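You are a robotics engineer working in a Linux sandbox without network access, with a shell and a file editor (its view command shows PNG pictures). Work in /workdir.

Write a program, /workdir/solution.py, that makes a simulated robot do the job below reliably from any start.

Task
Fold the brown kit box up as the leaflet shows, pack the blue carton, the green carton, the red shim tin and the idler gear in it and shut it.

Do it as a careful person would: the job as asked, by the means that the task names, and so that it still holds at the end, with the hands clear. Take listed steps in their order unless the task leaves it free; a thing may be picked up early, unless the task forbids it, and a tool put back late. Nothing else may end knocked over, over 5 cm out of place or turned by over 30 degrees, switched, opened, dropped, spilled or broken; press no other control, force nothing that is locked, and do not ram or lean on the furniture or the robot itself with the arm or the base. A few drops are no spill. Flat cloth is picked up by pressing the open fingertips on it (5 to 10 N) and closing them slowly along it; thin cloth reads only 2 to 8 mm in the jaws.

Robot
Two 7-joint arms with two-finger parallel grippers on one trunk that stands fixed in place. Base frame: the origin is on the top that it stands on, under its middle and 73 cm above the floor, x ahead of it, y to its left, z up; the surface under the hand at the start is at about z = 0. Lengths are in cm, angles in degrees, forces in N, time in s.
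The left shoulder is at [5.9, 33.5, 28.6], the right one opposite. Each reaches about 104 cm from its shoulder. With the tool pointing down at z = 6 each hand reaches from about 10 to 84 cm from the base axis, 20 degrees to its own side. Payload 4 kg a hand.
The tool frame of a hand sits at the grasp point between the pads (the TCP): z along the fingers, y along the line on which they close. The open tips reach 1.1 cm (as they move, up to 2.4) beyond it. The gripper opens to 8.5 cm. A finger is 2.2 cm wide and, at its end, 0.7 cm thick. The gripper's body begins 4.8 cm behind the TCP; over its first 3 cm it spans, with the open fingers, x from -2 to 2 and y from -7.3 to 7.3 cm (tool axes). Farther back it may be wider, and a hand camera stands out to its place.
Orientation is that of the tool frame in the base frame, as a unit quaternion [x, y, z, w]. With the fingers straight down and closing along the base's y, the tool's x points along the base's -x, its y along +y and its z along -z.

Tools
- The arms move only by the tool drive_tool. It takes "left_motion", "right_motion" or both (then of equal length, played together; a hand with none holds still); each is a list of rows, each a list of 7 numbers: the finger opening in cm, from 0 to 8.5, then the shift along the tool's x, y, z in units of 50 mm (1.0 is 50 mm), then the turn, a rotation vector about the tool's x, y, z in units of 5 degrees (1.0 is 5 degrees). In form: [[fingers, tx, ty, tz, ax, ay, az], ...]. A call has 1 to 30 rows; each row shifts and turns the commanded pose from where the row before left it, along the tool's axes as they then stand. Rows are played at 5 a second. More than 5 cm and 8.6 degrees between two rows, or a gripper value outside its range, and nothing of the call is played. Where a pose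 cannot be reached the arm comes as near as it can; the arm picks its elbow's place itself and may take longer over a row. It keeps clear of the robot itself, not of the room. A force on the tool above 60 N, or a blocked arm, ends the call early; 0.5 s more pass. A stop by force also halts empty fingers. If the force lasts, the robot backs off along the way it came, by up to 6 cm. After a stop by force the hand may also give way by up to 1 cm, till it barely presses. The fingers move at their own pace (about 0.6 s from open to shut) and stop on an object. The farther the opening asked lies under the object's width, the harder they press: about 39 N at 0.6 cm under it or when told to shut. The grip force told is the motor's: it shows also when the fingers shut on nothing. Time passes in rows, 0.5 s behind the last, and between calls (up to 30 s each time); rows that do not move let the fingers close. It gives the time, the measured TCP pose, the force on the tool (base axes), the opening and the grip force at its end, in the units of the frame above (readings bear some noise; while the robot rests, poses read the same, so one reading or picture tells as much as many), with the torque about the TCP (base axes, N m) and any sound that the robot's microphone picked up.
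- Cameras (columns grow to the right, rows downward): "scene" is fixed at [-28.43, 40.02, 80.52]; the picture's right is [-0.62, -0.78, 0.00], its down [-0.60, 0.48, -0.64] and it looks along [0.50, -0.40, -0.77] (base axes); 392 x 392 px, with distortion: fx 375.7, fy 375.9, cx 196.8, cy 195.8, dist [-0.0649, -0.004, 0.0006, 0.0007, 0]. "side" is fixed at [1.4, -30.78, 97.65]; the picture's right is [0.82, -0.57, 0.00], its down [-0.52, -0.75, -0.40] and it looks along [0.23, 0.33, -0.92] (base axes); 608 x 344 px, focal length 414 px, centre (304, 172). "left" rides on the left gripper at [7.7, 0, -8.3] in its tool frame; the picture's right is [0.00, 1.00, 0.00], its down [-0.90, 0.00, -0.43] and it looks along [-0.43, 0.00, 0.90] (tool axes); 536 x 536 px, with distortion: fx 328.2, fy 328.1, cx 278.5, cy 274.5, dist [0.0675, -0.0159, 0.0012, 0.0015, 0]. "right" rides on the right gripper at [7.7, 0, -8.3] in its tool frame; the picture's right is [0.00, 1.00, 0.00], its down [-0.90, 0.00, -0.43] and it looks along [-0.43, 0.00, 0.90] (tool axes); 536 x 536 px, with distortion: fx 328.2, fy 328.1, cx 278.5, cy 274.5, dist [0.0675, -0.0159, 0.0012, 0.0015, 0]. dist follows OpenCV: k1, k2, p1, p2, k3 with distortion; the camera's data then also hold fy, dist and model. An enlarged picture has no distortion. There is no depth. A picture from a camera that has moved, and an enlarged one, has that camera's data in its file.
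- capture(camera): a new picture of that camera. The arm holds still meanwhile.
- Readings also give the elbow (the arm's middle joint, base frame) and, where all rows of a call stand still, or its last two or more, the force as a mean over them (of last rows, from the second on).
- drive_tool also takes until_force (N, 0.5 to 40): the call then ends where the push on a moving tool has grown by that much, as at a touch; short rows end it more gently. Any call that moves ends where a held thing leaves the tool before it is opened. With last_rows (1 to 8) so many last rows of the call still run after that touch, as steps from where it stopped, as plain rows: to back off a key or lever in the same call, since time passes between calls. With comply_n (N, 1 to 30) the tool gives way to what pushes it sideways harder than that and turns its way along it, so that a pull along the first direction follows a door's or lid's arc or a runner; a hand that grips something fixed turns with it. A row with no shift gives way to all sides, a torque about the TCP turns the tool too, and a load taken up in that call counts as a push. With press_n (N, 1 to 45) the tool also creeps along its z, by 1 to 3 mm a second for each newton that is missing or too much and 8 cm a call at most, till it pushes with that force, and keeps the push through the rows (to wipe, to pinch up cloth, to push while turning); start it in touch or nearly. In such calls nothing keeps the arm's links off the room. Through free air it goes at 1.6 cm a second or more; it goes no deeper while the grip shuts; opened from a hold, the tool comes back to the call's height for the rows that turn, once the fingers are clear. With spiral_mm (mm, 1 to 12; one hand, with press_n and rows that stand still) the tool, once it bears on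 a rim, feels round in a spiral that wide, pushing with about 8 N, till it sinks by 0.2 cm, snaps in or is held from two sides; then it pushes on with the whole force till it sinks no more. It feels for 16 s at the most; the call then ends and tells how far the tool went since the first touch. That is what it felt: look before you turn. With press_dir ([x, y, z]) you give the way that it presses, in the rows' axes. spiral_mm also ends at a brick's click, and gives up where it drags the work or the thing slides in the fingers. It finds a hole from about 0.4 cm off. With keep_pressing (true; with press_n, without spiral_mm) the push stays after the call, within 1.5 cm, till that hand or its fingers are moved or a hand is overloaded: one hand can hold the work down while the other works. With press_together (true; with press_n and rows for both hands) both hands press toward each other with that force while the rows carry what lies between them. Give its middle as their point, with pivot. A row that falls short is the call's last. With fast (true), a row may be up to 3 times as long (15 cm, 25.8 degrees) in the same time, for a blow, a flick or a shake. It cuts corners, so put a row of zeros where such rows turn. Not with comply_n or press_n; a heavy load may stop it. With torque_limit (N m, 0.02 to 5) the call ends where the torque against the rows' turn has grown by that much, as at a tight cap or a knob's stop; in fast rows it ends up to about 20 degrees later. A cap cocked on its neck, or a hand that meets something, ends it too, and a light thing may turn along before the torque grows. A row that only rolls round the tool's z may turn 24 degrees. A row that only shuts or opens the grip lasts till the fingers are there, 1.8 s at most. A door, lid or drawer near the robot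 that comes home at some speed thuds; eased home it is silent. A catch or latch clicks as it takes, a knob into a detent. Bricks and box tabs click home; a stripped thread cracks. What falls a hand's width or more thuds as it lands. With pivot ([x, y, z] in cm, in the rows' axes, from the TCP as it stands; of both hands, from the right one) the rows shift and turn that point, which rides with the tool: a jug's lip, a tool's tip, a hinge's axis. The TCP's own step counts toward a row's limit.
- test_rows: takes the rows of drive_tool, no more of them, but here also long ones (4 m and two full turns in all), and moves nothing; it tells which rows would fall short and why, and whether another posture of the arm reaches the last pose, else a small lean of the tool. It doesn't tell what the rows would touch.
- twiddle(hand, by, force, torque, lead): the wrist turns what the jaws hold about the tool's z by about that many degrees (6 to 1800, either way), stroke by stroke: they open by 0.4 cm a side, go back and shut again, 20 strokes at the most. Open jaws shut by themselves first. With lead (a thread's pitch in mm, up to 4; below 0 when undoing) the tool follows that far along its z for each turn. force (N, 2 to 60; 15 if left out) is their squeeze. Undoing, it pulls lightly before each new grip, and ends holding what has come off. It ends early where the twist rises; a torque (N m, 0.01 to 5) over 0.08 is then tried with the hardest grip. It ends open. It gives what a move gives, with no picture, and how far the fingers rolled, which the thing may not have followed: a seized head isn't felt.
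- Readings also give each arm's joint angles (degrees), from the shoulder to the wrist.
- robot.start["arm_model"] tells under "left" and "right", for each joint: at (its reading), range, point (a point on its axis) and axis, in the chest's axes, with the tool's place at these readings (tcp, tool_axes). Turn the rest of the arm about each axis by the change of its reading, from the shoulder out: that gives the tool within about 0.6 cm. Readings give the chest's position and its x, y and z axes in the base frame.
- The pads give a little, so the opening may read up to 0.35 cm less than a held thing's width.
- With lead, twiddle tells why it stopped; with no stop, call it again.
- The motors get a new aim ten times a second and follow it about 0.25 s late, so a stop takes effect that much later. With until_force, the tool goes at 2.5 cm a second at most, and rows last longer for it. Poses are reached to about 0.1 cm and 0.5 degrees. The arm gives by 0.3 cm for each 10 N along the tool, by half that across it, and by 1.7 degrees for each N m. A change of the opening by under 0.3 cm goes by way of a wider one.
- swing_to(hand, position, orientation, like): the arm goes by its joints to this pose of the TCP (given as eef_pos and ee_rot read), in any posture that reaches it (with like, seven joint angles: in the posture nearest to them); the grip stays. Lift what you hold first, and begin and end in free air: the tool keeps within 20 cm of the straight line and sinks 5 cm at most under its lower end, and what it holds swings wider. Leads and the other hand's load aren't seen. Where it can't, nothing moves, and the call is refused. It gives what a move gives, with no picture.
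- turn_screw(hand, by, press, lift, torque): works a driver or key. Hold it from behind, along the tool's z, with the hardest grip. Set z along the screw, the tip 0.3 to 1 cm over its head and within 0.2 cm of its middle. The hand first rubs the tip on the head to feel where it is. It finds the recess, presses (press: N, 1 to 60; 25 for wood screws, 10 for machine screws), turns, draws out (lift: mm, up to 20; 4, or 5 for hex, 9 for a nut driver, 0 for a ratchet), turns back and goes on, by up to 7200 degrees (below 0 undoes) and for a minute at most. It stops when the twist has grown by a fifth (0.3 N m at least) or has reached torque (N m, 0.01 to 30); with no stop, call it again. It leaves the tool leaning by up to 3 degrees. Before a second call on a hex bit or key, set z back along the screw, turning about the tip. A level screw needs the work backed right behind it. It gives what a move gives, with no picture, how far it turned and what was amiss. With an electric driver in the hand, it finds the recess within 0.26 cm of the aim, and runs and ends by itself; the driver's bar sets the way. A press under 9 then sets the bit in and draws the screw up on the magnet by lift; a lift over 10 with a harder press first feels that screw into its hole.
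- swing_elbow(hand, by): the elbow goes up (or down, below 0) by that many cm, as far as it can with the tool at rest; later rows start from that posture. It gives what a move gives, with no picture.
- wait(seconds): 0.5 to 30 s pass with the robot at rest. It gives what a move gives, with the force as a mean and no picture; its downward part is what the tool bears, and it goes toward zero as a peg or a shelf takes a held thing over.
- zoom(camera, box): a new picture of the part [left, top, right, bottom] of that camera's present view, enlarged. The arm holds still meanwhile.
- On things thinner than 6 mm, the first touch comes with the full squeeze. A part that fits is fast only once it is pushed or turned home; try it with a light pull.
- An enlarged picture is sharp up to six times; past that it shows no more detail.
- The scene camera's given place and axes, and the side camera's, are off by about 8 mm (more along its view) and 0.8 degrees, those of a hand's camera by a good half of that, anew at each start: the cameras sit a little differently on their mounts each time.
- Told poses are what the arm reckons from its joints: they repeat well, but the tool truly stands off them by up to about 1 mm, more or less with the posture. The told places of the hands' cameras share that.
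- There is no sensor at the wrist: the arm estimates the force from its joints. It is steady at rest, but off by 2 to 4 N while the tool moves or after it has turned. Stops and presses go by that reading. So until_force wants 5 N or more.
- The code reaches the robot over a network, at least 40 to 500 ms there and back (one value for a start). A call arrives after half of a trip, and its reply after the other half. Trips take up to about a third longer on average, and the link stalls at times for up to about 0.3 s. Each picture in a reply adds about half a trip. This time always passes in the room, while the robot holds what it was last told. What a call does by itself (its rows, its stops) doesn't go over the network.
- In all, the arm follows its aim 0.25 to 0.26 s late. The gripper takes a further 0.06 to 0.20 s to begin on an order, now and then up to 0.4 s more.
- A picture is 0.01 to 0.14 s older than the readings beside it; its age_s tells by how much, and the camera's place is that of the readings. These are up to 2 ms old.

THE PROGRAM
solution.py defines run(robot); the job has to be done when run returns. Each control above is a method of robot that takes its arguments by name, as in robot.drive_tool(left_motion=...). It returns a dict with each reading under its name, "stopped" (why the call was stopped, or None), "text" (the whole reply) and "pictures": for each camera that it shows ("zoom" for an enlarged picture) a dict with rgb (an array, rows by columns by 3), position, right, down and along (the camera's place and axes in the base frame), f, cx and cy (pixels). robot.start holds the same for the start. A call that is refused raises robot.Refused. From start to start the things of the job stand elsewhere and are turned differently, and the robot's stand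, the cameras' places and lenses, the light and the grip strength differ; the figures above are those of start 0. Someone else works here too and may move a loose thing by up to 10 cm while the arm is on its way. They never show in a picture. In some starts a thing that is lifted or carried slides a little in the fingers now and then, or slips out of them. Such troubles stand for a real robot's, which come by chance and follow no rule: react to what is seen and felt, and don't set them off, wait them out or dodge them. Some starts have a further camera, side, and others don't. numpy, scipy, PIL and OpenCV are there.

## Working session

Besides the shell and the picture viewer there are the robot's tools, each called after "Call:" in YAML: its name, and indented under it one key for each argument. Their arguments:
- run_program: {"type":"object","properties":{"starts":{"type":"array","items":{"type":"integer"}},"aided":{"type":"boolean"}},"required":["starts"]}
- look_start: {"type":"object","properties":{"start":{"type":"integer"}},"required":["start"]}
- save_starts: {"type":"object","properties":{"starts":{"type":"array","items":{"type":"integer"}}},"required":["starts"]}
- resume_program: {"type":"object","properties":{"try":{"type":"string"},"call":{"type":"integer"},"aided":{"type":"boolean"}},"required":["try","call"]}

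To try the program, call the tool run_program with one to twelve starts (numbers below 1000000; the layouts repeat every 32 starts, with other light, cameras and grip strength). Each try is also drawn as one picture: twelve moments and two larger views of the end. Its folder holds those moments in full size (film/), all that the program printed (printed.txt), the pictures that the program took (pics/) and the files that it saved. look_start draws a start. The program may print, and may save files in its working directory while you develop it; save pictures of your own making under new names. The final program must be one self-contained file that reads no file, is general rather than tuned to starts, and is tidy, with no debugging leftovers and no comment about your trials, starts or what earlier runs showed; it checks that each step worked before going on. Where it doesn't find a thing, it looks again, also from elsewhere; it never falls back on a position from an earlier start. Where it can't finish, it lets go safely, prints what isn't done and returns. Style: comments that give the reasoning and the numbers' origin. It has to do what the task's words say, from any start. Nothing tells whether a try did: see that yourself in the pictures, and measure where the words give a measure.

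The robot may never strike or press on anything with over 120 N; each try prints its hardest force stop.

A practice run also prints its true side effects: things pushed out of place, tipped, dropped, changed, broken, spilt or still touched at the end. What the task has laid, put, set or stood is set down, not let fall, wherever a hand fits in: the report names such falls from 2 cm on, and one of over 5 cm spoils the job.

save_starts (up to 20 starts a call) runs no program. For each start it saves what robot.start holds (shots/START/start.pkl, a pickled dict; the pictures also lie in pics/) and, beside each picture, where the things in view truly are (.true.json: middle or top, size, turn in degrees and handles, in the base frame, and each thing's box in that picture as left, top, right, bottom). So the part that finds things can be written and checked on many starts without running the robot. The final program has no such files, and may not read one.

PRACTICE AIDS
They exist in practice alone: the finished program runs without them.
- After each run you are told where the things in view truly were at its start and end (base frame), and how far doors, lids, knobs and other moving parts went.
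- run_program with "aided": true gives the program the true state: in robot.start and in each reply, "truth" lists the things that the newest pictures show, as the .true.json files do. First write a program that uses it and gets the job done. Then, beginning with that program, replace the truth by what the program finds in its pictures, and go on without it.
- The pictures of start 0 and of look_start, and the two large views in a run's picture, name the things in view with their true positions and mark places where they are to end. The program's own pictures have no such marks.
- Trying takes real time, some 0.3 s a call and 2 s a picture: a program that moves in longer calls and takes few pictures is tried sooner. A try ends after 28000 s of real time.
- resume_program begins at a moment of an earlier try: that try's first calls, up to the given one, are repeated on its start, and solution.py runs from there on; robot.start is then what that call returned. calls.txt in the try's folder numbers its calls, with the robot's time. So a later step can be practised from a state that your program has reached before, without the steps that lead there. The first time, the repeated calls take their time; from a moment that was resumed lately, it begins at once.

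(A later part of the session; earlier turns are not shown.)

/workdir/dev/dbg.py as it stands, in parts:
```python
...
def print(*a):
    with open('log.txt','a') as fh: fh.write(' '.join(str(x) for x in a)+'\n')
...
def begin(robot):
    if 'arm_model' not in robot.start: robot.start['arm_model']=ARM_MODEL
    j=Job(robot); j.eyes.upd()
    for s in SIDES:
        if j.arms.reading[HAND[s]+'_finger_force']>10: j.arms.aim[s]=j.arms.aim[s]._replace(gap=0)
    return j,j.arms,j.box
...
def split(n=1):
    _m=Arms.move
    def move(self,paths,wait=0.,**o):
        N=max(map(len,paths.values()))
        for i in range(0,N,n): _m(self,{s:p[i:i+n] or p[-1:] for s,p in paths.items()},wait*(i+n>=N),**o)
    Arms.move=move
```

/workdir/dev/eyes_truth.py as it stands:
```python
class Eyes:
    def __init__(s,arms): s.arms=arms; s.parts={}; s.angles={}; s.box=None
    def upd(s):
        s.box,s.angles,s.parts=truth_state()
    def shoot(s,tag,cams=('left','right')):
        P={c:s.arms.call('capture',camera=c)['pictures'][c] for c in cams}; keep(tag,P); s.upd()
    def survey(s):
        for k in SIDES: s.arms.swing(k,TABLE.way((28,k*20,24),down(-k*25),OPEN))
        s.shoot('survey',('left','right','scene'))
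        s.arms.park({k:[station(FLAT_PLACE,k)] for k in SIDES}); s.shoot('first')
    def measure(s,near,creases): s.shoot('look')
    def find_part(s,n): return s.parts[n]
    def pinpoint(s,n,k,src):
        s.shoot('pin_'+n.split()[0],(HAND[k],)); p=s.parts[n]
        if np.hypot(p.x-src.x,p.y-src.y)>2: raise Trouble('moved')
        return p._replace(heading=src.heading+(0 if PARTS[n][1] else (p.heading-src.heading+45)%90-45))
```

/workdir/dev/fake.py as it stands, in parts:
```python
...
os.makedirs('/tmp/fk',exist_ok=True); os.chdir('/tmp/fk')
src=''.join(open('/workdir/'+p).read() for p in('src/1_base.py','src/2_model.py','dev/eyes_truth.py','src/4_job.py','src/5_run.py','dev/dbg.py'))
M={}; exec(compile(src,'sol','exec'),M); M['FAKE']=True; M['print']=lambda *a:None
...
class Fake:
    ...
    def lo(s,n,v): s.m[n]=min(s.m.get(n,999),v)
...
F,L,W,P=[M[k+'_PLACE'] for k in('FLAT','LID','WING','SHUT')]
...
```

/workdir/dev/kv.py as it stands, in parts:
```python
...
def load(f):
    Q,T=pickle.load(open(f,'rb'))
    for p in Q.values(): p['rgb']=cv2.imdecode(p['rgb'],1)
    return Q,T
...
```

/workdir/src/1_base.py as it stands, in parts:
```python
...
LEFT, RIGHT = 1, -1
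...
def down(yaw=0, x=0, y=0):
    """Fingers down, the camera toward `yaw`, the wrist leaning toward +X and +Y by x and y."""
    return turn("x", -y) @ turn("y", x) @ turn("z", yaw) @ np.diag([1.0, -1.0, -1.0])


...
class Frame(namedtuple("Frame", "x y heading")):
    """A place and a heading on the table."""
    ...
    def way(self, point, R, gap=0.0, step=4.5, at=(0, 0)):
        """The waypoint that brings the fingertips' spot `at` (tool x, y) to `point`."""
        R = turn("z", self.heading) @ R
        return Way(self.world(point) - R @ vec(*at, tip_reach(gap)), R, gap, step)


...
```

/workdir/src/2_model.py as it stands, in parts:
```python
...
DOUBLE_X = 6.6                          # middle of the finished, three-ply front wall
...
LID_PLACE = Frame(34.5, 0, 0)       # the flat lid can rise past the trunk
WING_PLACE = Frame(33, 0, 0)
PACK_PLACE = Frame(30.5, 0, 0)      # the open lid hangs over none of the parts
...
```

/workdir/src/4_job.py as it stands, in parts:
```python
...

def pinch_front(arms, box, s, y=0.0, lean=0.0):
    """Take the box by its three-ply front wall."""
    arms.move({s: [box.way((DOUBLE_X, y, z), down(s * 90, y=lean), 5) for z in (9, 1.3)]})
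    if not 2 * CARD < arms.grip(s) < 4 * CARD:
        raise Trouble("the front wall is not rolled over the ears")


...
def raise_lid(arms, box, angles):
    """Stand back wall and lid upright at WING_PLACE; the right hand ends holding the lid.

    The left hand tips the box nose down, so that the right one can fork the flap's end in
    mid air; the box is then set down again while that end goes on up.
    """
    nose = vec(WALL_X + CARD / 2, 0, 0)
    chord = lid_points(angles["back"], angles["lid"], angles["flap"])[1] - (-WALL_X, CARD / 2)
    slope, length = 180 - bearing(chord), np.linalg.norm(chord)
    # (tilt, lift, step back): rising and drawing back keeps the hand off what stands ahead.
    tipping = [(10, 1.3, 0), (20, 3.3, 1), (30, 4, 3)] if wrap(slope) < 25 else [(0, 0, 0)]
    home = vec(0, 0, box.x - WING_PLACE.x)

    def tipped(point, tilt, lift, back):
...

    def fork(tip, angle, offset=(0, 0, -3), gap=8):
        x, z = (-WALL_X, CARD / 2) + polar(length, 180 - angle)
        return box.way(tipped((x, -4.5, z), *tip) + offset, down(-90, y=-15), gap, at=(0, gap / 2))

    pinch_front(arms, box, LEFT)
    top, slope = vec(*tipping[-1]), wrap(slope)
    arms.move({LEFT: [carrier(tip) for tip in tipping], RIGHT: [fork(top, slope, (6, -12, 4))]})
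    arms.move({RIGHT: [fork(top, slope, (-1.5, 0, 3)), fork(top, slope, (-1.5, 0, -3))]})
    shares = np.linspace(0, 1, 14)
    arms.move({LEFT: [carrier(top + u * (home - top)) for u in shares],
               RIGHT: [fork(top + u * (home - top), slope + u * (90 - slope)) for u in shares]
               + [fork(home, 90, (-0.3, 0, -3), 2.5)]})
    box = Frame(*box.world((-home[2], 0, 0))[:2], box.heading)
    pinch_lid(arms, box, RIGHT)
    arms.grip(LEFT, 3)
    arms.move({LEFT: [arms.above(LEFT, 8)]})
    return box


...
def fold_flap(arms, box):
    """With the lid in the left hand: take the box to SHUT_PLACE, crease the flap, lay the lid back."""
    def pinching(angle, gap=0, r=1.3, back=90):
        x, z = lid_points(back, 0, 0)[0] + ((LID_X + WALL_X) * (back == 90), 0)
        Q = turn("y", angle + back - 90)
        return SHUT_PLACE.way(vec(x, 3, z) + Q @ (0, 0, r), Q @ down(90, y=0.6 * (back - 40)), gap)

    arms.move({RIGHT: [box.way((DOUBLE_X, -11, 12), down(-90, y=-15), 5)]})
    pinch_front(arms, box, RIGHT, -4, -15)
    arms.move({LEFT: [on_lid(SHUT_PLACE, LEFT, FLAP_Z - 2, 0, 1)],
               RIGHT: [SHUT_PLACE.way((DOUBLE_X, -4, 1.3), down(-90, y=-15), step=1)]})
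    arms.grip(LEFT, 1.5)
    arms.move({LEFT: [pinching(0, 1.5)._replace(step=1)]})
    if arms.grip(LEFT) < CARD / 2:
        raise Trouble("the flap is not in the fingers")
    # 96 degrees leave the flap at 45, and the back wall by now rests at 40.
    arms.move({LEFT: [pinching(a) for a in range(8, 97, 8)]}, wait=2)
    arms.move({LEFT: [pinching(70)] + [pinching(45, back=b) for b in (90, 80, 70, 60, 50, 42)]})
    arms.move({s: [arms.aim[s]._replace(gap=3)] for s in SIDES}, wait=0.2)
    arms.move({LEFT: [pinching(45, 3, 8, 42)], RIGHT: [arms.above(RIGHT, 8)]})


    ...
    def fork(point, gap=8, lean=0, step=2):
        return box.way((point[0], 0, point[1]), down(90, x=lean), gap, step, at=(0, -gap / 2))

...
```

```bash
cd /workdir; cat dev/x.py; cat dev/kv.py; cat vw; ls runs | tail -20; ./lga 200 055 60; nproc; free -g
```

```text
VERBOSE={"raise_lid"}
split(2)
def experiment(robot):
    j,arms,box=begin(robot); raise_lid(arms,box,j.angles)
import sys,pickle,cv2,numpy as np,glob
def load(f):
    Q,T=pickle.load(open(f,'rb'))
    for p in Q.values(): p['rgb']=cv2.imdecode(p['rgb'],1)
    return Q,T
def mont(ims,cols,w,out='/workdir/v/a.png'):
    ims=[cv2.resize(i,(w,w*i.shape[0]//i.shape[1]),interpolation=cv2.INTER_AREA) for i in ims]; h=max(i.shape[0] for i in ims)
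    M=np.zeros((-(-len(ims)//cols)*h,cols*w,3),np.uint8)
    for k,i in enumerate(ims): M[k//cols*h:k//cols*h+i.shape[0],k%cols*w:k%cols*w+w]=i if i.ndim==3 else i[...,None]
    cv2.imwrite(out,M[...,::-1])
if __name__=='__main__':
    ims=[]
    for f in sys.argv[3:]: ims+=[p['rgb'] for p in load(f)[0].values()]
    mont(ims,int(sys.argv[1]),int(sys.argv[2]))
#!/bin/bash
cd /workdir; d=$(ls -d runs/* | tail -1); rm -f v/a.png; tail -1 $d/calls.txt; python3 dev/mont.py v/a.png ${1:-3} ${2:-450} $d/pics/*zoom.png
043_start31
044_start0
044_start21
044_start31
045_start21
046_start21
047_start21
048_start21
049_start21
050_start25
051_start25
052_start25
053_start32
053_start36
053_start43
053_start49
053_start57
053_start60
054_start60
055_start57
01:15:23
== 055_start57
#1 t189   . l[6.6,-0.1,1]F[-2,1,1]g5.05 [35,0,0] front=89 top=81 inner=98 s+=90 fe+=90 be+=88 s-=90 fe-=90 be-=88
#2 t190   . l[6.6,-0.1,1]F[-1,-0,-0]g0.97 [35,0,0] 
#3 t193   . l[6.1,-0,4.7]F[-1,0,-1]g0.92 r[-15.7,-16.3,24.2]F[-1,4,-2]g8.07 [34.6,0.1,0] 
#4 t194   . l[4.3,-0.1,5.4]F[-0,2,-1]g0.92 r[-15.7,-16.3,24.2]F[-1,4,-2]g8.07 [33.2,0,0] 
#5 t195   . r[-23.2,-4.3,17.3]F[-1,2,-1]g8.07 [33.2,0.1,0] 
#6 t196   . l[4.5,-0,5]F[2,1,-2]g0.92 r[-21.2,-4.3,17.9]F[-5,2,1]g8.13 [33.2,0.1,0] lid=3
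#7 t198   . l[4.6,0,4.4]F[3,1,-2]g0.92 r[-19.5,-4.3,18.8]F[-6,1,1]g8.15 [33.2,0.2,0] lid=11
#8 t198   . l[4.5,-0.1,3.9]F[2,2,-2]g0.92 r[-17.2,-4.3,19.4]F[-4,3,1]g8.13 [33,0.1,0] lid=22 flap=3
#9 t199   . l[4.4,-0.1,3.3]F[-0,0,-1]g0.92 r[-14.5,-4.3,19.4]F[-1,3,-1]g8.13 [32.8,0,0] lid=35
#10 t200   . l[4.5,-0.1,2.7]F[-0,1,0]g0.92 r[-11.5,-4.2,19]F[-3,5,-1]g8.13 [32.9,0,0] lid=41
#11 t201   . l[4.6,-0.1,2]F[1,-1,0]g0.92 r[-8.3,-4.3,18.1]F[-2,4,-2]g8.13 [33,0,0] 
#12 t202   . l[4.6,-0.1,1.4]F[-1,-1,-1]g0.92 r[-4.9,-4.2,16.5]F[-4,2,-1]g8.13 [33.1,0,0] lid=44
#13 t204   . l[4.6,-0.1,1.3]F[-1,0,-2]g0.92 r[-8,-4.6,17.6]F[-2,3,-1]g2.51 [33,0,0] 
#14 t205   . r[-9.3,-4,15.2]F[-3,3,-2]g2.51 [33.1,0,0] lid=40
#15 t206   . r[-9.7,-4.1,15.2]F[-6,2,4]g0.35 [33.4,0,1] lid=28 flap=-3
#16 t207   . l[4.7,-0.1,1.3]F[2,1,-1]g3.05 [34.2,0,0] flap=-1
#17 t208   . l[4.5,-0.1,9.4]F[-1,-2,-1]g3.0 [34.9,0.1,0] lid=32
#17 t208 raise_lid [34.9,0.1,0] 
#17 t208 end [34.9,0.1,0] 
wall 336
2
               total        used        free      shared  buff/cache   available
Mem:               3           0           3           0           0           3
Swap:              0           0           0
```

View /workdir/start0/pics/000_scene.png

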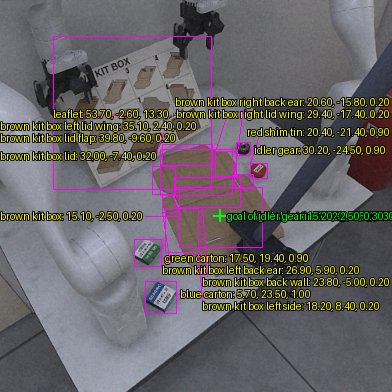

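```bash
cd /workdir && ls runs/055_start57 runs/055_start57/film runs/053_start57; ./lga 200 053 80 | sed -n '/start36/,/start43/p;/start49/,/start60/p'
```

```text
runs/053_start57:
calls.txt
film
film.png
k01_survey.pkl
k02_first.pkl
k03_pin_idler.pkl
k04_look.pkl
k05_look.pkl
k06_look.pkl
k07_look.pkl
k08_look.pkl
k09_look.pkl
k10_look.pkl
k11_look.pkl
k12_look.pkl
k13_look.pkl
k14_look.pkl
k15_look.pkl
k16_look.pkl
k17_look.pkl
log.txt
pics
printed.txt
solution.py

runs/055_start57:
calls.txt
film
film.png
log.txt
pics
printed.txt
solution.py

runs/055_start57/film:
00_0s.png
01_15s.png
02_35s.png
03_47s.png
04_63s.png
05_81s.png
06_102s.png
07_118s.png
08_137s.png
09_158s.png
10_189s.png
11_208s.png
== 053_start36
#13 t30 drag [21.6,-1,-4] 
#18 t38 drag [22.5,-0.2,0] 
#25 t58 raise_side [22.4,-0.6,1] s+=87 fe+=-35 be+=-35
#32 t77 raise_side [22.3,-0.3,0] s-=86 fe-=-33 be-=-33
#39 t92 fold_ear [22.3,-0.4,0] fe+=88
#46 t107 fold_ear [22.3,-0.4,0] fe-=89
#57 t150 roll_front [22.6,-0.3,-1] front=90 top=77 inner=102 s+=89 fe+=90 s-=89
   NOTE 61 heard: click, click
#64 t162 lock_front [22.5,-0.3,-1] top=82 inner=97
#72 t174 carry [34.4,-0.1,0] 
#79 t187 fold_ear [34.4,-0.1,0] be+=89
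#86 t199 fold_ear [34.5,-0.1,0] be-=90
#95 t219 raise_lid [34.7,-0.1,0] top=80 inner=99 lid=28
#102 t239 fold_wing [34.9,-0.1,0] back=57 lid=31 w+=96
#114 t268 fold_wing [34.8,-0.1,1] w-=96
#128 t295 fold_flap [30.5,-1.5,20] lid=16 flap=42
#136 t306 carry [30.4,-0.1,0] top=78 inner=101 back=30
#150 t330 transfer [r[-3,-3.7]] [30.4,-0.1,0] 
#165 t356 transfer [b[-3,3.8]] [30.4,-0.1,0] 
Trouble while trying to pack the green carton: moved
#178 t377 transfer [g[19.6,-19.9]] [30.4,-0.1,0] 
   STOP 187 stopped in row 5 (right hand): the force on the tool changed by as much as was asked; the commanded pose now lies on the
#192 t401 transfer [g[2.5,-3.9]] [30.4,-0.1,0] 
#206 t425 transfer [i[2.6,3.7]] [30.4,-0.1,0] 
#214 t436 carry [b[-3.1,3.9]] [r[-3.1,-3.6]] [30.6,-1.6,20] 
#226 t464 shut_lid [31,-1.3,21] back=87 lid=93 flap=86
The box is folded, packed and shut.
#226 t464 end [31,-1.3,21] 
wall 700
== 053_start43
== 053_start49
#23 t43 transfer [14.5,6.6,177] 
#37 t65 transfer [r[29.9,-28.1]] [14.5,6.6,177] 
#51 t87 transfer [i[26.1,-37.1]] [14.5,6.6,177] 
#56 t95 drag [13.5,0.8,177] 
#61 t104 drag [16.9,3.1,152] 
#66 t112 drag [14.3,2.6,153] 
#71 t122 drag [15,5.8,120] 
#76 t130 drag [16.1,4.8,120] 
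#81 t139 drag [19.6,6.5,82] 
#86 t149 drag [21.6,5.3,51] 
#91 t157 drag [22.4,4.3,51] 
#96 t166 drag [23.7,3.2,28] 
#101 t175 drag [22.8,0.8,3] 
#106 t183 drag [22.6,0.2,1] 
#113 t202 raise_side [22.4,-0.1,2] s+=87 fe+=-35 be+=-35
#120 t220 raise_side [22.3,0.2,1] s-=87 fe-=-35 be-=-35
#127 t234 fold_ear [22.3,0.2,1] fe+=88
#134 t248 fold_ear [22.3,0.2,1] fe-=88
   NOTE 141 heard: click, click
#145 t290 roll_front [22.6,0.2,-1] front=89 top=80 inner=99 s+=90 fe+=90 s-=90 fe-=90
#153 t301 carry [34.8,0,0] 
#160 t312 fold_ear [34.8,0,0] be+=89
#167 t324 fold_ear [34.8,0,0] be-=90
#176 t342 raise_lid [33.4,-0.1,0] lid=10
#183 t362 fold_wing [33.6,-0.1,0] back=76 lid=12 w+=96
#195 t388 fold_wing [33.8,-0.1,0] w-=96
#209 t414 fold_flap [30.6,-1.5,20] lid=3 flap=44
#218 t427 carry [30.8,0.1,0] back=38
#232 t451 transfer [g[-3.2,-3.6]] [30.8,0.1,0] 
#246 t474 transfer [i[-3.1,3.8]] [30.8,0.1,0] 
#260 t496 transfer [b[2.5,-3.8]] [30.8,0.1,0] 
#274 t518 transfer [r[2.5,3.8]] [30.8,0.1,0] 
#282 t528 carry [g[-3.2,-3.5]] [i[-3.1,3.9]] [30.6,-1.6,20] top=82 inner=97
#294 t556 shut_lid [31.1,-1.4,20] back=87 lid=94 flap=85
The box is folded, packed and shut.
#294 t556 end [31.1,-1.4,20] 
wall 873
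== 053_start57
#22 t41 transfer [21.2,-4.7,-8] 
#27 t49 drag [22.3,-0.7,-2] 
#34 t67 raise_side [22.2,-1.1,-1] s+=86 fe+=-34 be+=-34
#41 t85 raise_side [22.2,-0.8,-2] s-=87 fe-=-35 be-=-35
#48 t99 fold_ear [22.2,-0.8,-2] fe+=85
#55 t113 fold_ear [22.1,-0.7,-2] fe-=87
   NOTE 62 heard: click, click
#66 t154 roll_front [22.4,-0.8,-3] front=89 top=81 inner=98 s+=90 fe+=90 s-=90 fe-=90
#74 t164 carry [34.9,0,0] 
#81 t175 fold_ear [35,0.1,0] be+=88
#88 t187 fold_ear [35,0,0] be-=88
#97 t204 raise_lid [35.8,0,0] lid=46
#104 t223 fold_wing [36.1,-0.1,0] back=40 w+=96
#116 t249 fold_wing [36.2,0.1,0] w-=96
Trouble while trying to fold the lid's wings and flap: the front wall is not rolled over the ears
   NOTE 122 heard: thud
#126 t262 fold_flap [23.3,-2.1,-107] back=13 lid=27 be-=79
#128 t267 raise_lid [23.3,-2.1,-107] 
Trouble while trying to fold the lid's wings and flap: the front wall is not rolled over the ears
#134 t272  [23.3,-2.1,-107] 
#136 t277 raise_lid [23.3,-2.1,-107] 
Trouble while trying to fold the lid's wings and flap: the front wall is not rolled over the ears
#142 t282  [23.3,-2.1,-107] 
#144 t287 raise_lid [23.3,-2.1,-107] 
Trouble while trying to fold the lid's wings and flap: the front wall is not rolled over the ears
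#150 t293  [23.3,-2.1,-107] 
Stopped: could not fold the lid's wings and flap. Not done: folding the box, packing the parts, shutting the lid.
#154 t296 end [23.3,-2.1,-107] 
wall 477
== 053_start60
```

```bash
cd /workdir && python3 - <<'E'
p='src/4_job.py'; s=open(p).read()
s=s.replace('''    mid air; the box is then set down again while that end goes on up.
    """''','''    mid air; the box is then set down again while that end goes on up.  The end sticks to
    the pad where it meets it, and the least push along the lid would buckle the crease
    between lid and back wall.  So the finger comes from below, square to the lid.
    """''')
s=s.replace("def fork(tip, angle, offset=(0, 0, -3), gap=8):","def fork(tip, angle, offset=(0, 0, -1.6), gap=8):")
s=s.replace("arms.move({RIGHT: [fork(top, slope, (-1.5, 0, 3)), fork(top, slope, (-1.5, 0, -3))]})",
"arms.move({RIGHT: [fork(top, slope, offset) for offset in ((-1.5, 0, 3), (-1.5, 0, -3), (-0.8, 0, -3))]})")
s=s.replace("[fork(home, 90, (-0.3, 0, -3), 2.5)]","[fork(home, 90, (-0.3, 0, -1.6), 2.5)]")
open(p,'w').write(s)
E
cat > dev/x.py <<'E'
VERBOSE={"raise_lid"}
split(3)
def experiment(robot):
    j,arms,box=begin(robot); raise_lid(arms,box,j.angles)
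E
./mk truth dev/x.py
```

```text
(no output)
```

Call:
resume_program:
  try: "053_start57"
  call: 88
  aided: true

```text
start 57: the program ran to its end; ended at 206 s after 13 calls; force stops 0; side effects: kit box lid is still touched; kit box flap is still touched; picture: runs/056_start57/film.png
truly, at the start (base frame, cm): brown kit box middle [21.2, -4.7, 0.2], turned 82.0 degrees; blue carton middle [26.1, -29.7, 1.0], turned 64.0 degrees; brown kit box inside top [21.0, -4.7, 0.3], turned 82.0 degrees; green carton middle [-0.1, -23.8, 0.9], turned 98.0 degrees; red shim tin middle [18.1, 18.5, 0.9], turned 104.0 degrees; idler gear middle [7.8, 15.0, 0.9], turned -94.0 degrees; brown kit box right front ear middle [31.9, 5.2, 0.2], turned to -0.0 degrees (shut 90.0, open 0.0); brown kit box inner wall middle [35.1, -6.6, 0.2], turned to -0.0 degrees (shut 90.0, open 0.0); brown kit box left front ear middle [28.8, -17.2, 0.2], turned to -0.0 degrees (shut 90.0, open 0.0); brown kit box wall top middle [32.6, -6.3, 0.2], turned to -0.0 degrees (shut 90.0, open 0.0); brown kit box front wall middle [30.2, -6.0, 0.2], turned to -0.0 degrees (shut 90.0, open 0.0); brown kit box left side middle [19.6, -15.9, 0.2], turned to 0.0 degrees (shut 90.0, open 0.0); brown kit box right side middle [22.7, 6.5, 0.2], turned to 0.0 degrees (shut 90.0, open 0.0)
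truly, at the end (base frame, cm): brown kit box middle [34.1, 0.1, 0.2], turned 90.0 degrees; blue carton middle [26.1, -29.7, 1.0], turned 64.0 degrees; brown kit box inside top [33.9, 0.1, 0.4], turned 90.0 degrees; green carton middle [-0.1, -23.8, 0.9], turned 98.0 degrees; red shim tin middle [18.1, 18.5, 0.9], turned 104.0 degrees; idler gear middle [29.9, 22.0, 0.9], turned -23.0 degrees; brown kit box lid flap middle [25.7, 0.1, 18.9], turned to -0.1 degrees (shut 90.0, open 0.0); brown kit box wall top middle [40.8, 0.1, 4.4], turned to 81.8 degrees (shut 90.0, open 0.0); brown kit box lid middle [25.7, 0.1, 10.8], turned to 20.3 degrees (shut 90.0, open 0.0); brown kit box left lid wing middle [25.7, -10.2, 11.1], turned to 0.0 degrees (shut 90.0, open 0.0); brown kit box inner wall middle [40.4, 0.1, 2.3], turned to 97.2 degrees (shut 90.0, open 0.0); brown kit box front wall middle [41.1, 0.1, 2.2], turned to 89.4 degrees (shut 90.0, open 0.0); brown kit box left side middle [34.2, -9.0, 2.4], turned to 90.3 degrees (shut 90.0, open 0.0); brown kit box right side middle [34.2, 9.2, 2.4], turned to 90.3 degrees (shut 90.0, open 0.0); brown kit box left back ear middle [27.5, -6.6, 2.5], turned to 88.2 degrees (shut 90.0, open 0.0); brown kit box back wall middle [26.5, 0.1, 2.4], turned to 68.1 degrees (shut 90.0, open 0.0)
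truly, parts that move: brown kit box right front ear turns from 90 (shut) to 0 (open) degrees: -0 at the start, -0 to -0 on the way, -0 at the end; brown kit box inner wall turns from 90 (shut) to 0 (open) degrees: -0 at the start, -0 to 98.7 on the way, 97.2 at the end; brown kit box left front ear turns from 90 (shut) to 0 (open) degrees: -0 at the start, -0 to 89.8 on the way, 89.6 at the end; brown kit box wall top turns from 90 (shut) to 0 (open) degrees: -0 at the start, -0 to 82.1 on the way, 81.8 at the end; brown kit box front wall turns from 90 (shut) to 0 (open) degrees: -0 at the start, -0 to 90.4 on the way, 89.4 at the end; brown kit box left side turns from 90 (shut) to 0 (open) degrees: 0 at the start, 0 to 90.3 on the way, 90.3 at the end; brown kit box right side turns from 90 (shut) to 0 (open) degrees: 0 at the start, 0 to 90.4 on the way, 90.3 at the end; brown kit box left back ear turns from 90 (shut) to 0 (open) degrees: 88.2 at the start, 88.1 to 88.2 on the way, 88.2 at the end
```

```bash
cd /workdir && ./lga
```

```text
01:18:46
== 056_start57
#1 t189   . l[6.7,-0.2,1]F[-2,1,0]g5.05 [35,0,0] front=89 top=81 inner=98 s+=90 be+=88 s-=90 fe-=90 be-=88
#2 t190   . l[6.6,-0.1,1]F[-2,-0,-0]g0.97 [35.1,0,0] 
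#3 t193   . l[4.4,-0.1,5.4]F[0,2,-1]g0.92 r[-15.7,-16.3,24.2]F[-1,4,-2]g8.07 [33.2,0.1,0] 
#4 t195   . r[-22.6,-4.2,17.2]F[-1,3,-1]g8.07 [33.2,0.1,0] 
#5 t196   . l[4.4,-0.1,4.8]F[3,1,-2]g0.92 r[-20.3,-4.3,19.9]F[-4,2,0]g8.13 [33.1,0.1,0] lid=7
#6 t198   . l[4.5,-0,3.8]F[2,1,-1]g0.92 r[-17.1,-4.3,20.7]F[-5,2,-0]g8.13 [33,0.2,0] lid=20 flap=3
#7 t199   . l[4.5,-0.1,2.9]F[-0,0,-0]g0.92 r[-13,-4.3,20.7]F[-3,4,-1]g8.13 [32.9,0.1,0] lid=28
#8 t200   . l[4.6,-0.1,2]F[-2,0,-1]g0.92 r[-8.3,-4.2,19.4]F[-2,4,-1]g8.07 [33,0.1,0] 
#9 t202   . l[4.6,-0.1,1.4]F[1,-1,-1]g0.92 r[-8,-4.6,19]F[-1,3,-0]g2.57 [33.1,0.1,0] back=69 lid=25
#10 t203   . r[-9.3,-4,15.2]F[-2,3,0]g2.51 [33.1,0.1,0] lid=23 flap=0
#11 t204   . r[-9.5,-4,15.2]F[-5,4,0]g0.32 [33.3,0.1,0] back=76 lid=16 flap=-1
#12 t206   . l[4.6,-0.1,1.4]F[-1,-1,-0]g3.0 [34,0.1,0] back=70 lid=19
#13 t206   . l[4.6,-0.1,9.4]F[-1,-1,-1]g3.0 [34.1,0.1,0] 
#13 t206 raise_lid [34.1,0.1,0] 
#13 t206 end [34.1,0.1,0] 
wall 40
```

```bash
cd /workdir && python3 - <<'E'
p='src/4_job.py'; s=open(p).read()
s=s.replace('''def pinch_front(arms, box, s, y=0.0, lean=0.0):
    """Take the box by its three-ply front wall."""
    arms.move({s: [box.way((DOUBLE_X, y, z), down(s * 90, y=lean), 5) for z in (9, 1.3)]})
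''','''def pinch_front(arms, box, s, y=0.0, lean=0.0, play=0.0):
    """Take the box by its three-ply front wall, which may stand up to `play` farther out."""
    def astride(z, play):
        return box.way((DOUBLE_X + play / 2, y, z), down(s * 90, y=lean), 3.4 + play)

    arms.move({s: [astride(9, play), astride(1.3, play), astride(1.3, play / 2), astride(1.3, 0)]})
''')
s=s.replace('''    pinch_front(arms, box, RIGHT, -4, -15)
''','''    pinch_front(arms, box, RIGHT, -4, -15, play=3)  # the springy back wall has pushed the box ahead
''')
open(p,'w').write(s)
p='src/2_model.py'; s=open(p).read()
s=s.replace("WING_PLACE = Frame(33, 0, 0)","WING_PLACE = Frame(31.5, 0, 0)")
open(p,'w').write(s)
E
./mk truth; cat dev/fake.py; time python3 dev/fake.py
```

```text
"""offline kinematic check: python3 dev/fake.py START"""
import sys,os,pickle,json,glob,numpy as np
from scipy.spatial.transform import Rotation as Rot
os.makedirs('/tmp/fk',exist_ok=True); os.chdir('/tmp/fk')
src=''.join(open('/workdir/'+p).read() for p in('src/1_base.py','src/2_model.py','dev/eyes_truth.py','src/4_job.py','src/5_run.py','dev/dbg.py'))
M={}; exec(compile(src,'sol','exec'),M); M['FAKE']=True; M['print']=lambda *a:None
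st=pickle.load(open('/workdir/shots/31/start.pkl','rb')); Frame=M['Frame']; H=M['HAND']
def body(p,R,g):
    w=5.2+g*.13
    S=[(0,s*(g/2+.6),1.6,.8) for s in(1,-1)]+[(0,s*(g/2+1.6),-2.5,1.6) for s in(1,-1)]+[(0,s*w,-6.3,1.4) for s in(1,-1)]+[(0,0,z,3.9) for z in(-9,-13,-18,-24)]+[(0,0,-31,5)]+[(-3.6,s,z,1.8) for s in(1,-1) for z in(-7.5,-10.5)]+[(7.7,0,-8.6,2),(7,0,-13.5,3)]
    S=np.array(S); return S[:,:3]@R.T+p,S[:,3]
class Fake:
    class Refused(Exception): pass
    def __init__(s):
        s.start=st; s.ch={k:M['Chain'](st,H[k]) for k in(1,-1)}; s.q={k:np.array(st[H[k]+'_joint angles']) for k in(1,-1)}
        s.P={k:list(s.ch[k].forward(s.q[k])[:2])+[8.5] for k in(1,-1)}; s.t=0; s.m={}; s.fake_gap=.9
    def rd(s):
        r={'stopped':None,'text':'','t':s.t}
        for k in(1,-1):
            p,R,g=s.P[k]; r.update({H[k]+'_eef_pos':p.tolist(),H[k]+'_ee_rot':Rot.from_matrix(R).as_quat().tolist(),H[k]+'_finger_gap':g,H[k]+'_joint angles':s.q[k].tolist()})
        return r
    def lo(s,n,v): s.m[n]=min(s.m.get(n,999),v)
    def drive_tool(s,left_motion=None,right_motion=None,**kw):
        n=len(left_motion or right_motion); s.t+=n*.2+.65
        for i in range(n):
            for k,m in((1,left_motion),(-1,right_motion)):
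                if not m: continue
                r=np.array(m[i]); assert np.linalg.norm(r[1:4])<=1 and np.linalg.norm(r[4:])*5<=8.6 and 0<=r[0]<=8.5
                p,R,_=s.P[k]; s.P[k]=[p+R@r[1:4]*5,R@Rot.from_rotvec(np.radians(r[4:]*5)).as_matrix(),r[0]]
                for _ in range(6):
                    p,R,pt,ax=s.ch[k].forward(s.q[k]); e=np.r_[(s.P[k][0]-p)/31,Rot.from_matrix(s.P[k][1]@R.T).as_rotvec()]
                    J=np.r_[np.cross(ax,p-pt).T/31,ax.T]; s.q[k]=s.q[k]+.7*np.degrees(J.T@np.linalg.solve(J@J.T+1e-3*np.eye(6),e))
                h=H[k][0]; q=s.q[k]; s.lo(h+'d',np.linalg.norm(pt[5]-pt[1])); s.lo(h+'j6',q[5]); s.lo(h+'j2',q[1]); s.lo(h+'lim',min(175-abs(q[[0,2,4,6]]).max(),117-abs(q[5])))
            (a,ra),(b,rb)=body(*s.P[1]),body(*s.P[-1]); s.lo('hh',(np.linalg.norm(a[:,None]-b,axis=2)-ra[:,None]-rb).min())
            c=np.r_[a,b]; rc=np.r_[ra,rb]
            s.lo('pole',min((np.hypot(c[:,0],c[:,1])-2-rc).min(),(np.linalg.norm(np.maximum(abs(c-[0,0,5.5])-[7,4,5.5],0),axis=1)-rc).min()))
            s.lo('leaf',np.hypot(np.maximum(-.8*(c[:,0]-43.3)+.6*c[:,2],0),np.maximum(abs(c[:,1])-31,0)).__sub__(rc).min())
        return s.rd()
    def swing_to(s,hand,position,orientation,like):
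        k=1 if hand=='left' else -1; s.q[k]=np.array(like); s.P[k][:2]=np.array(position),Rot.from_quat(orientation).as_matrix(); s.t+=2.5; s.m['swing']=s.m.get('swing',0)+1; return s.rd()
R=Fake(); A=M['Arms'](R)
import inspect
def gap(s):
    n=[x.function for x in inspect.stack(0)[1:4]]
    return .9 if 'pinch_front' in n else .66 if n[0]=='fold_wing' else .3
A.gap=gap
def go(tag,fn,*a,look=None):
    t=R.t; R.m={}; o=fn(A,*a)
    if look: A.park({k:[M['station'](Frame(look.x,look.y,0),k)] for k in(1,-1)})
    print(f'{tag:9s} {R.t-t:3.0f}s',' '.join(f'{k}={v:.0f}' if k[1]=='j' or 'lim' in k else f'{k}={v:.1f}' for k,v in sorted(R.m.items()))); return o
F,L,W,P=[M[k+'_PLACE'] for k in('FLAT','LID','WING','SHUT')]
for k in(1,-1): A.swing(k,M['station'](F,k))
go('drag',M['drag'],Frame(17.2,3.5,-36),F,look=F)
b=Frame(15.1,-2.5,164)
for g in M['strokes'](b): go('turn',M['drag'],b,g,look=F); b=g
for k in(1,-1): go('side',M['raise_side'],F,k,look=F)
for k in(1,-1): go('ear',M['fold_ear'],F,k,1,look=F)
go('roll',M['roll_front'],F,look=F); go('catch',M['catch_front'],F,look=F); go('carry',M['carry'],F,L,look=L)
for k in(1,-1): go('bear',M['fold_ear'],L,k,-1,look=L)
go('lid',M['raise_lid'],L,dict(back=0,lid=0,flap=0)); go('wing',M['fold_wing'],W,1); go('over',M['hand_over'],W); go('wing',M['fold_wing'],W,-1); go('flap',M['fold_flap'],W,look=P)
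go('shut',M['shut_lid'],P,dict(back=40,lid=0,flap=45),look=P); print(R.t)
drag        9s hh=14.0 ld=28.5 leaf=4.9 lj2=11 lj6=25 llim=57 pole=7.1 rd=28.0 rj2=11 rj6=14 rlim=58
turn        8s hh=16.1 ld=28.9 leaf=8.8 lj2=11 lj6=25 llim=57 pole=8.4 rd=29.1 rj2=11 rj6=11 rlim=57
turn        9s hh=17.0 ld=29.3 leaf=4.7 lj2=11 lj6=25 llim=57 pole=9.7 rd=29.1 rj2=11 rj6=26 rlim=58
turn        9s hh=17.2 ld=27.6 leaf=3.4 lj2=11 lj6=28 llim=56 pole=10.3 rd=25.3 rj2=12 rj6=21 rlim=57
turn        9s hh=17.2 ld=26.8 leaf=2.9 lj2=11 lj6=25 llim=56 pole=11.9 rd=28.2 rj2=12 rj6=24 rlim=58
turn        9s hh=12.6 ld=28.4 leaf=6.7 lj2=11 lj6=21 llim=56 pole=7.5 rd=28.8 rj2=12 rj6=19 rlim=58
turn        8s hh=12.7 ld=29.2 leaf=11.0 lj2=11 lj6=11 llim=56 pole=6.6 rd=27.6 rj2=12 rj6=16 rlim=58
side       18s hh=3.0 ld=26.0 leaf=14.1 lj2=10 lj6=7 llim=49 pole=11.3 rd=27.9 rj2=12 rj6=-5 rlim=58
side       18s hh=3.0 ld=27.9 leaf=14.1 lj2=11 lj6=-8 llim=56 pole=11.3 rd=26.1 rj2=10 rj6=7 rlim=34
ear        16s hh=2.5 ld=30.1 leaf=8.3 lj2=10 lj6=19 llim=54 pole=12.4 rd=27.9 rj2=12 rj6=-5 rlim=58 swing=1.0
ear        14s hh=2.5 ld=27.9 leaf=8.3 lj2=11 lj6=-6 llim=57 pole=12.4 rd=30.3 rj2=10 rj6=17 rlim=37
roll       40s hh=-0.6 ld=38.6 leaf=0.6 lj2=11 lj6=25 llim=57 pole=2.0 rd=25.4 rj2=7 rj6=-15 rlim=-1 swing=1.0
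catch      22s hh=3.4 ld=35.2 leaf=4.7 lj2=11 lj6=17 llim=27 pole=1.8 rd=25.6 rj2=6 rj6=-10 rlim=-15
carry      10s hh=4.3 ld=38.1 leaf=0.5 lj2=12 lj6=30 llim=44 pole=15.1 rd=40.8 rj2=14 rj6=60 rlim=51
bear       11s hh=1.9 ld=29.0 leaf=7.7 lj2=17 lj6=15 llim=42 pole=11.1 rd=33.7 rj2=23 rj6=6 rlim=51
bear       11s hh=1.9 ld=33.7 leaf=7.7 lj2=22 lj6=8 llim=48 pole=11.1 rd=29.1 rj2=17 rj6=14 rlim=33
lid        16s hh=1.3 ld=46.3 leaf=0.3 lj2=25 lj6=38 llim=35 pole=4.3 rd=29.9 rj2=-20 rj6=24 rlim=28
wing       19s hh=5.0 ld=26.1 leaf=9.3 lj2=3 lj6=28 llim=-10 pole=13.8
over        6s hh=5.1 ld=30.2 leaf=21.1 lj2=-4 lj6=29 llim=59 pole=15.1 rd=30.5 rj2=-7 rj6=24 rlim=52
wing       18s hh=5.0 leaf=13.9 pole=13.8 rd=26.5 rj2=3 rj6=26 rlim=-34
flap       28s hh=5.1 ld=28.5 leaf=-0.0 lj2=0 lj6=14 llim=-15 pole=2.5 rd=33.0 rj2=22 rj6=19 rlim=20 swing=2.0
shut       22s hh=1.6 ld=43.0 leaf=-1.5 lj2=14 lj6=38 llim=-13 pole=4.4 rd=25.6 rj2=12 rj6=0 rlim=50
334.3500000000003
real	0m2.693s
user	0m2.450s
sys	0m0.156s
```

View /workdir/runs/053_start49/film.png

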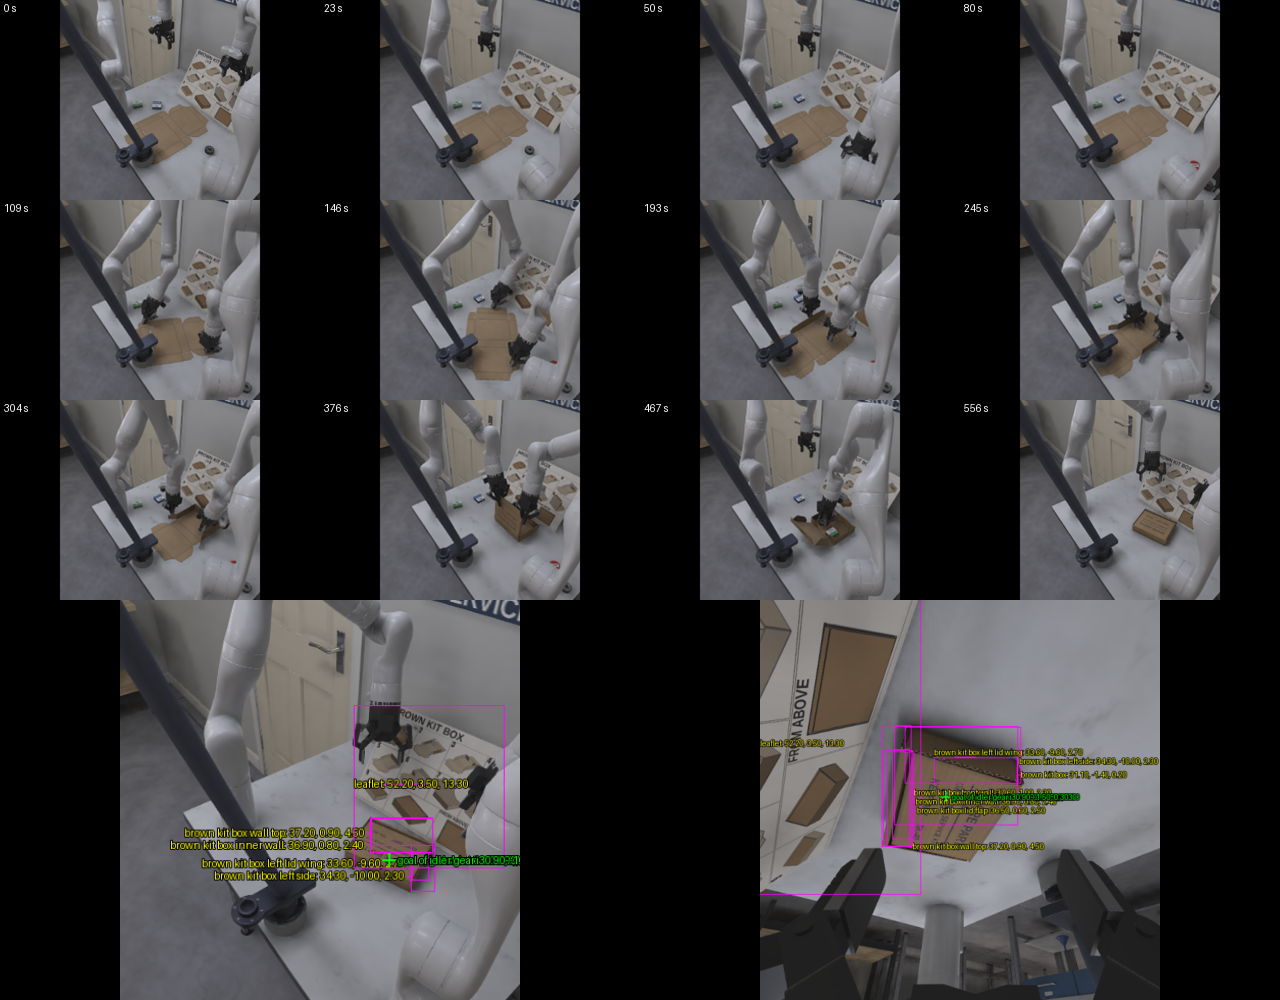

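```bash
cd /workdir && python3 - <<'E'
import pickle,glob
for d in ('053_start49','053_start32','044_start0'):
    last=None
    for f in sorted(glob.glob(f'runs/{d}/k*.pkl')):
        T=pickle.load(open(f,'rb'))[1][3].get('leaflet')
        v=(T['centre'],T.get('yaw'),T.get('size'))
        if v!=last: print(f,v)
        last=v
import json
for n in (0,3,17):
    for f in glob.glob(f'shots/{n}/pics/*.true.json'):
        J=json.load(open(f)); J=J if isinstance(J,list) else J.get('things',J)
        for t in J:
            if t['name']=='leaflet': print(n,t['centre'],t.get('yaw'),t.get('size')); break
        else: continue
        break
E
python3 - <<'E'
import re
s=open('/workdir/dev/fake.py').read()
s=s.replace("def lo(s,n,v): s.m[n]=min(s.m.get(n,999),v)","def lo(s,n,v):\n        if n==os.environ.get('W') and v<float(os.environ.get('V',0)): print('   ',n,round(v,1),[np.round(s.P[k][0],1).tolist()+[round(s.P[k][2],1)] for k in(1,-1)])\n        s.m[n]=min(s.m.get(n,999),v)")
open('/workdir/dev/fake.py','w').write(s)
E
W=leaf V=0.7 python3 dev/fake.py | cut -c1-90 | sed -n '8,$p'
```

```text
runs/053_start49/k01_survey.pkl ([53.2, 5.7, 13.3], -87.0, [42.0, 19.3, 26.5])
runs/053_start49/k17_look.pkl ([53.4, 5.7, 13.3], -86.0, [42.0, 19.3, 26.5])
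runs/053_start49/k28_look.pkl ([54.6, 6.0, 13.3], -88.0, [42.0, 19.3, 26.5])
runs/053_start49/k39_look.pkl ([52.2, 3.5, 13.3], -81.0, [42.0, 19.3, 26.5])
runs/053_start32/k01_survey.pkl ([53.7, -2.6, 13.3], -88.0, [42.0, 19.3, 26.5])
runs/044_start0/k01_survey.pkl ([53.7, -2.6, 13.3], -88.0, [42.0, 19.3, 26.5])
0 [53.7, -2.6, 13.3] -88.0 [42.0, 19.3, 26.5]
3 [53.4, 1.8, 13.3] -88.0 [42.0, 19.3, 26.5]
17 [53.2, 5.7, 13.3] -87.0 [42.0, 19.3, 26.5]
side       18s hh=3.0 ld=26.0 leaf=14.1 lj2=10 lj6=7 llim=49 pole=11.3 rd=27.9 rj2=12 rj6=
side       18s hh=3.0 ld=27.9 leaf=14.1 lj2=11 lj6=-8 llim=56 pole=11.3 rd=26.1 rj2=10 rj6
ear        16s hh=2.5 ld=30.1 leaf=8.3 lj2=10 lj6=19 llim=54 pole=12.4 rd=27.9 rj2=12 rj6=
ear        14s hh=2.5 ld=27.9 leaf=8.3 lj2=11 lj6=-6 llim=57 pole=12.4 rd=30.3 rj2=10 rj6=
    leaf 0.6 [[40.5, 0.0, 2.3, np.float64(0.0)], [16.9, -0.6, 1.6, np.float64(0.0)]]
roll       40s hh=-0.6 ld=38.6 leaf=0.6 lj2=11 lj6=25 llim=57 pole=2.0 rd=25.4 rj2=7 rj6=-
catch      22s hh=3.4 ld=35.2 leaf=4.7 lj2=11 lj6=17 llim=27 pole=1.8 rd=25.6 rj2=6 rj6=-1
    leaf 0.5 [[41.1, -0.0, 3.7, np.float64(3.0)], [29.7, -13.3, 21.0, np.float64(8.5)]]
    leaf 0.5 [[41.1, -0.0, 3.7, np.float64(3.0)], [29.7, -13.3, 21.0, np.float64(8.5)]]
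carry      10s hh=4.3 ld=38.1 leaf=0.5 lj2=12 lj6=30 llim=44 pole=15.1 rd=40.8 rj2=14 rj6=
bear       11s hh=1.9 ld=29.0 leaf=7.7 lj2=17 lj6=15 llim=42 pole=11.1 rd=33.7 rj2=23 rj6=
bear       11s hh=1.9 ld=33.7 leaf=7.7 lj2=22 lj6=8 llim=48 pole=11.1 rd=29.1 rj2=17 rj6=1
    leaf 0.3 [[41.1, 0.0, 3.6, np.float64(3.4)], [41.7, -13.3, 21.0, np.float64(8.5)]]
    leaf 0.3 [[41.1, 0.0, 3.6, np.float64(3.4)], [41.7, -13.3, 21.0, np.float64(8.5)]]
    leaf 0.3 [[41.1, 0.0, 3.6, np.float64(3.4)], [41.7, -13.3, 21.0, np.float64(8.5)]]
lid        16s hh=1.3 ld=46.3 leaf=0.3 lj2=25 lj6=38 llim=35 pole=4.3 rd=29.9 rj2=-20 rj6=
wing       19s hh=5.0 ld=26.1 leaf=9.3 lj2=3 lj6=28 llim=-10 pole=13.8
over        6s hh=5.1 ld=30.2 leaf=21.1 lj2=-4 lj6=29 llim=59 pole=15.1 rd=30.5 rj2=-7 rj6
wing       18s hh=5.0 leaf=13.9 pole=13.8 rd=26.5 rj2=3 rj6=26 rlim=-34
    leaf -0.0 [[24.2, 4.9, 17.4, np.float64(0.0)], [39.6, -4.5, 3.0, np.float64(6.4)]]
flap       28s hh=5.1 ld=28.5 leaf=-0.0 lj2=0 lj6=14 llim=-15 pole=2.5 rd=33.0 rj2=22 rj6=
    leaf 0.1 [[35.1, 0.2, 12.9, np.float64(8.0)], [42.1, -7.0, 5.0, np.float64(0.0)]]
    leaf -1.5 [[35.1, 0.2, 12.9, np.float64(8.0)], [44.2, -10.5, 5.0, np.float64(0.0)]]
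    leaf 0.4 [[35.1, 0.2, 12.9, np.float64(8.0)], [42.9, -11.5, 5.5, np.float64(0.0)]]
shut       22s hh=1.6 ld=43.0 leaf=-1.5 lj2=14 lj6=38 llim=-13 pole=4.4 rd=25.6 rj2=12 rj6
334.3500000000003
```

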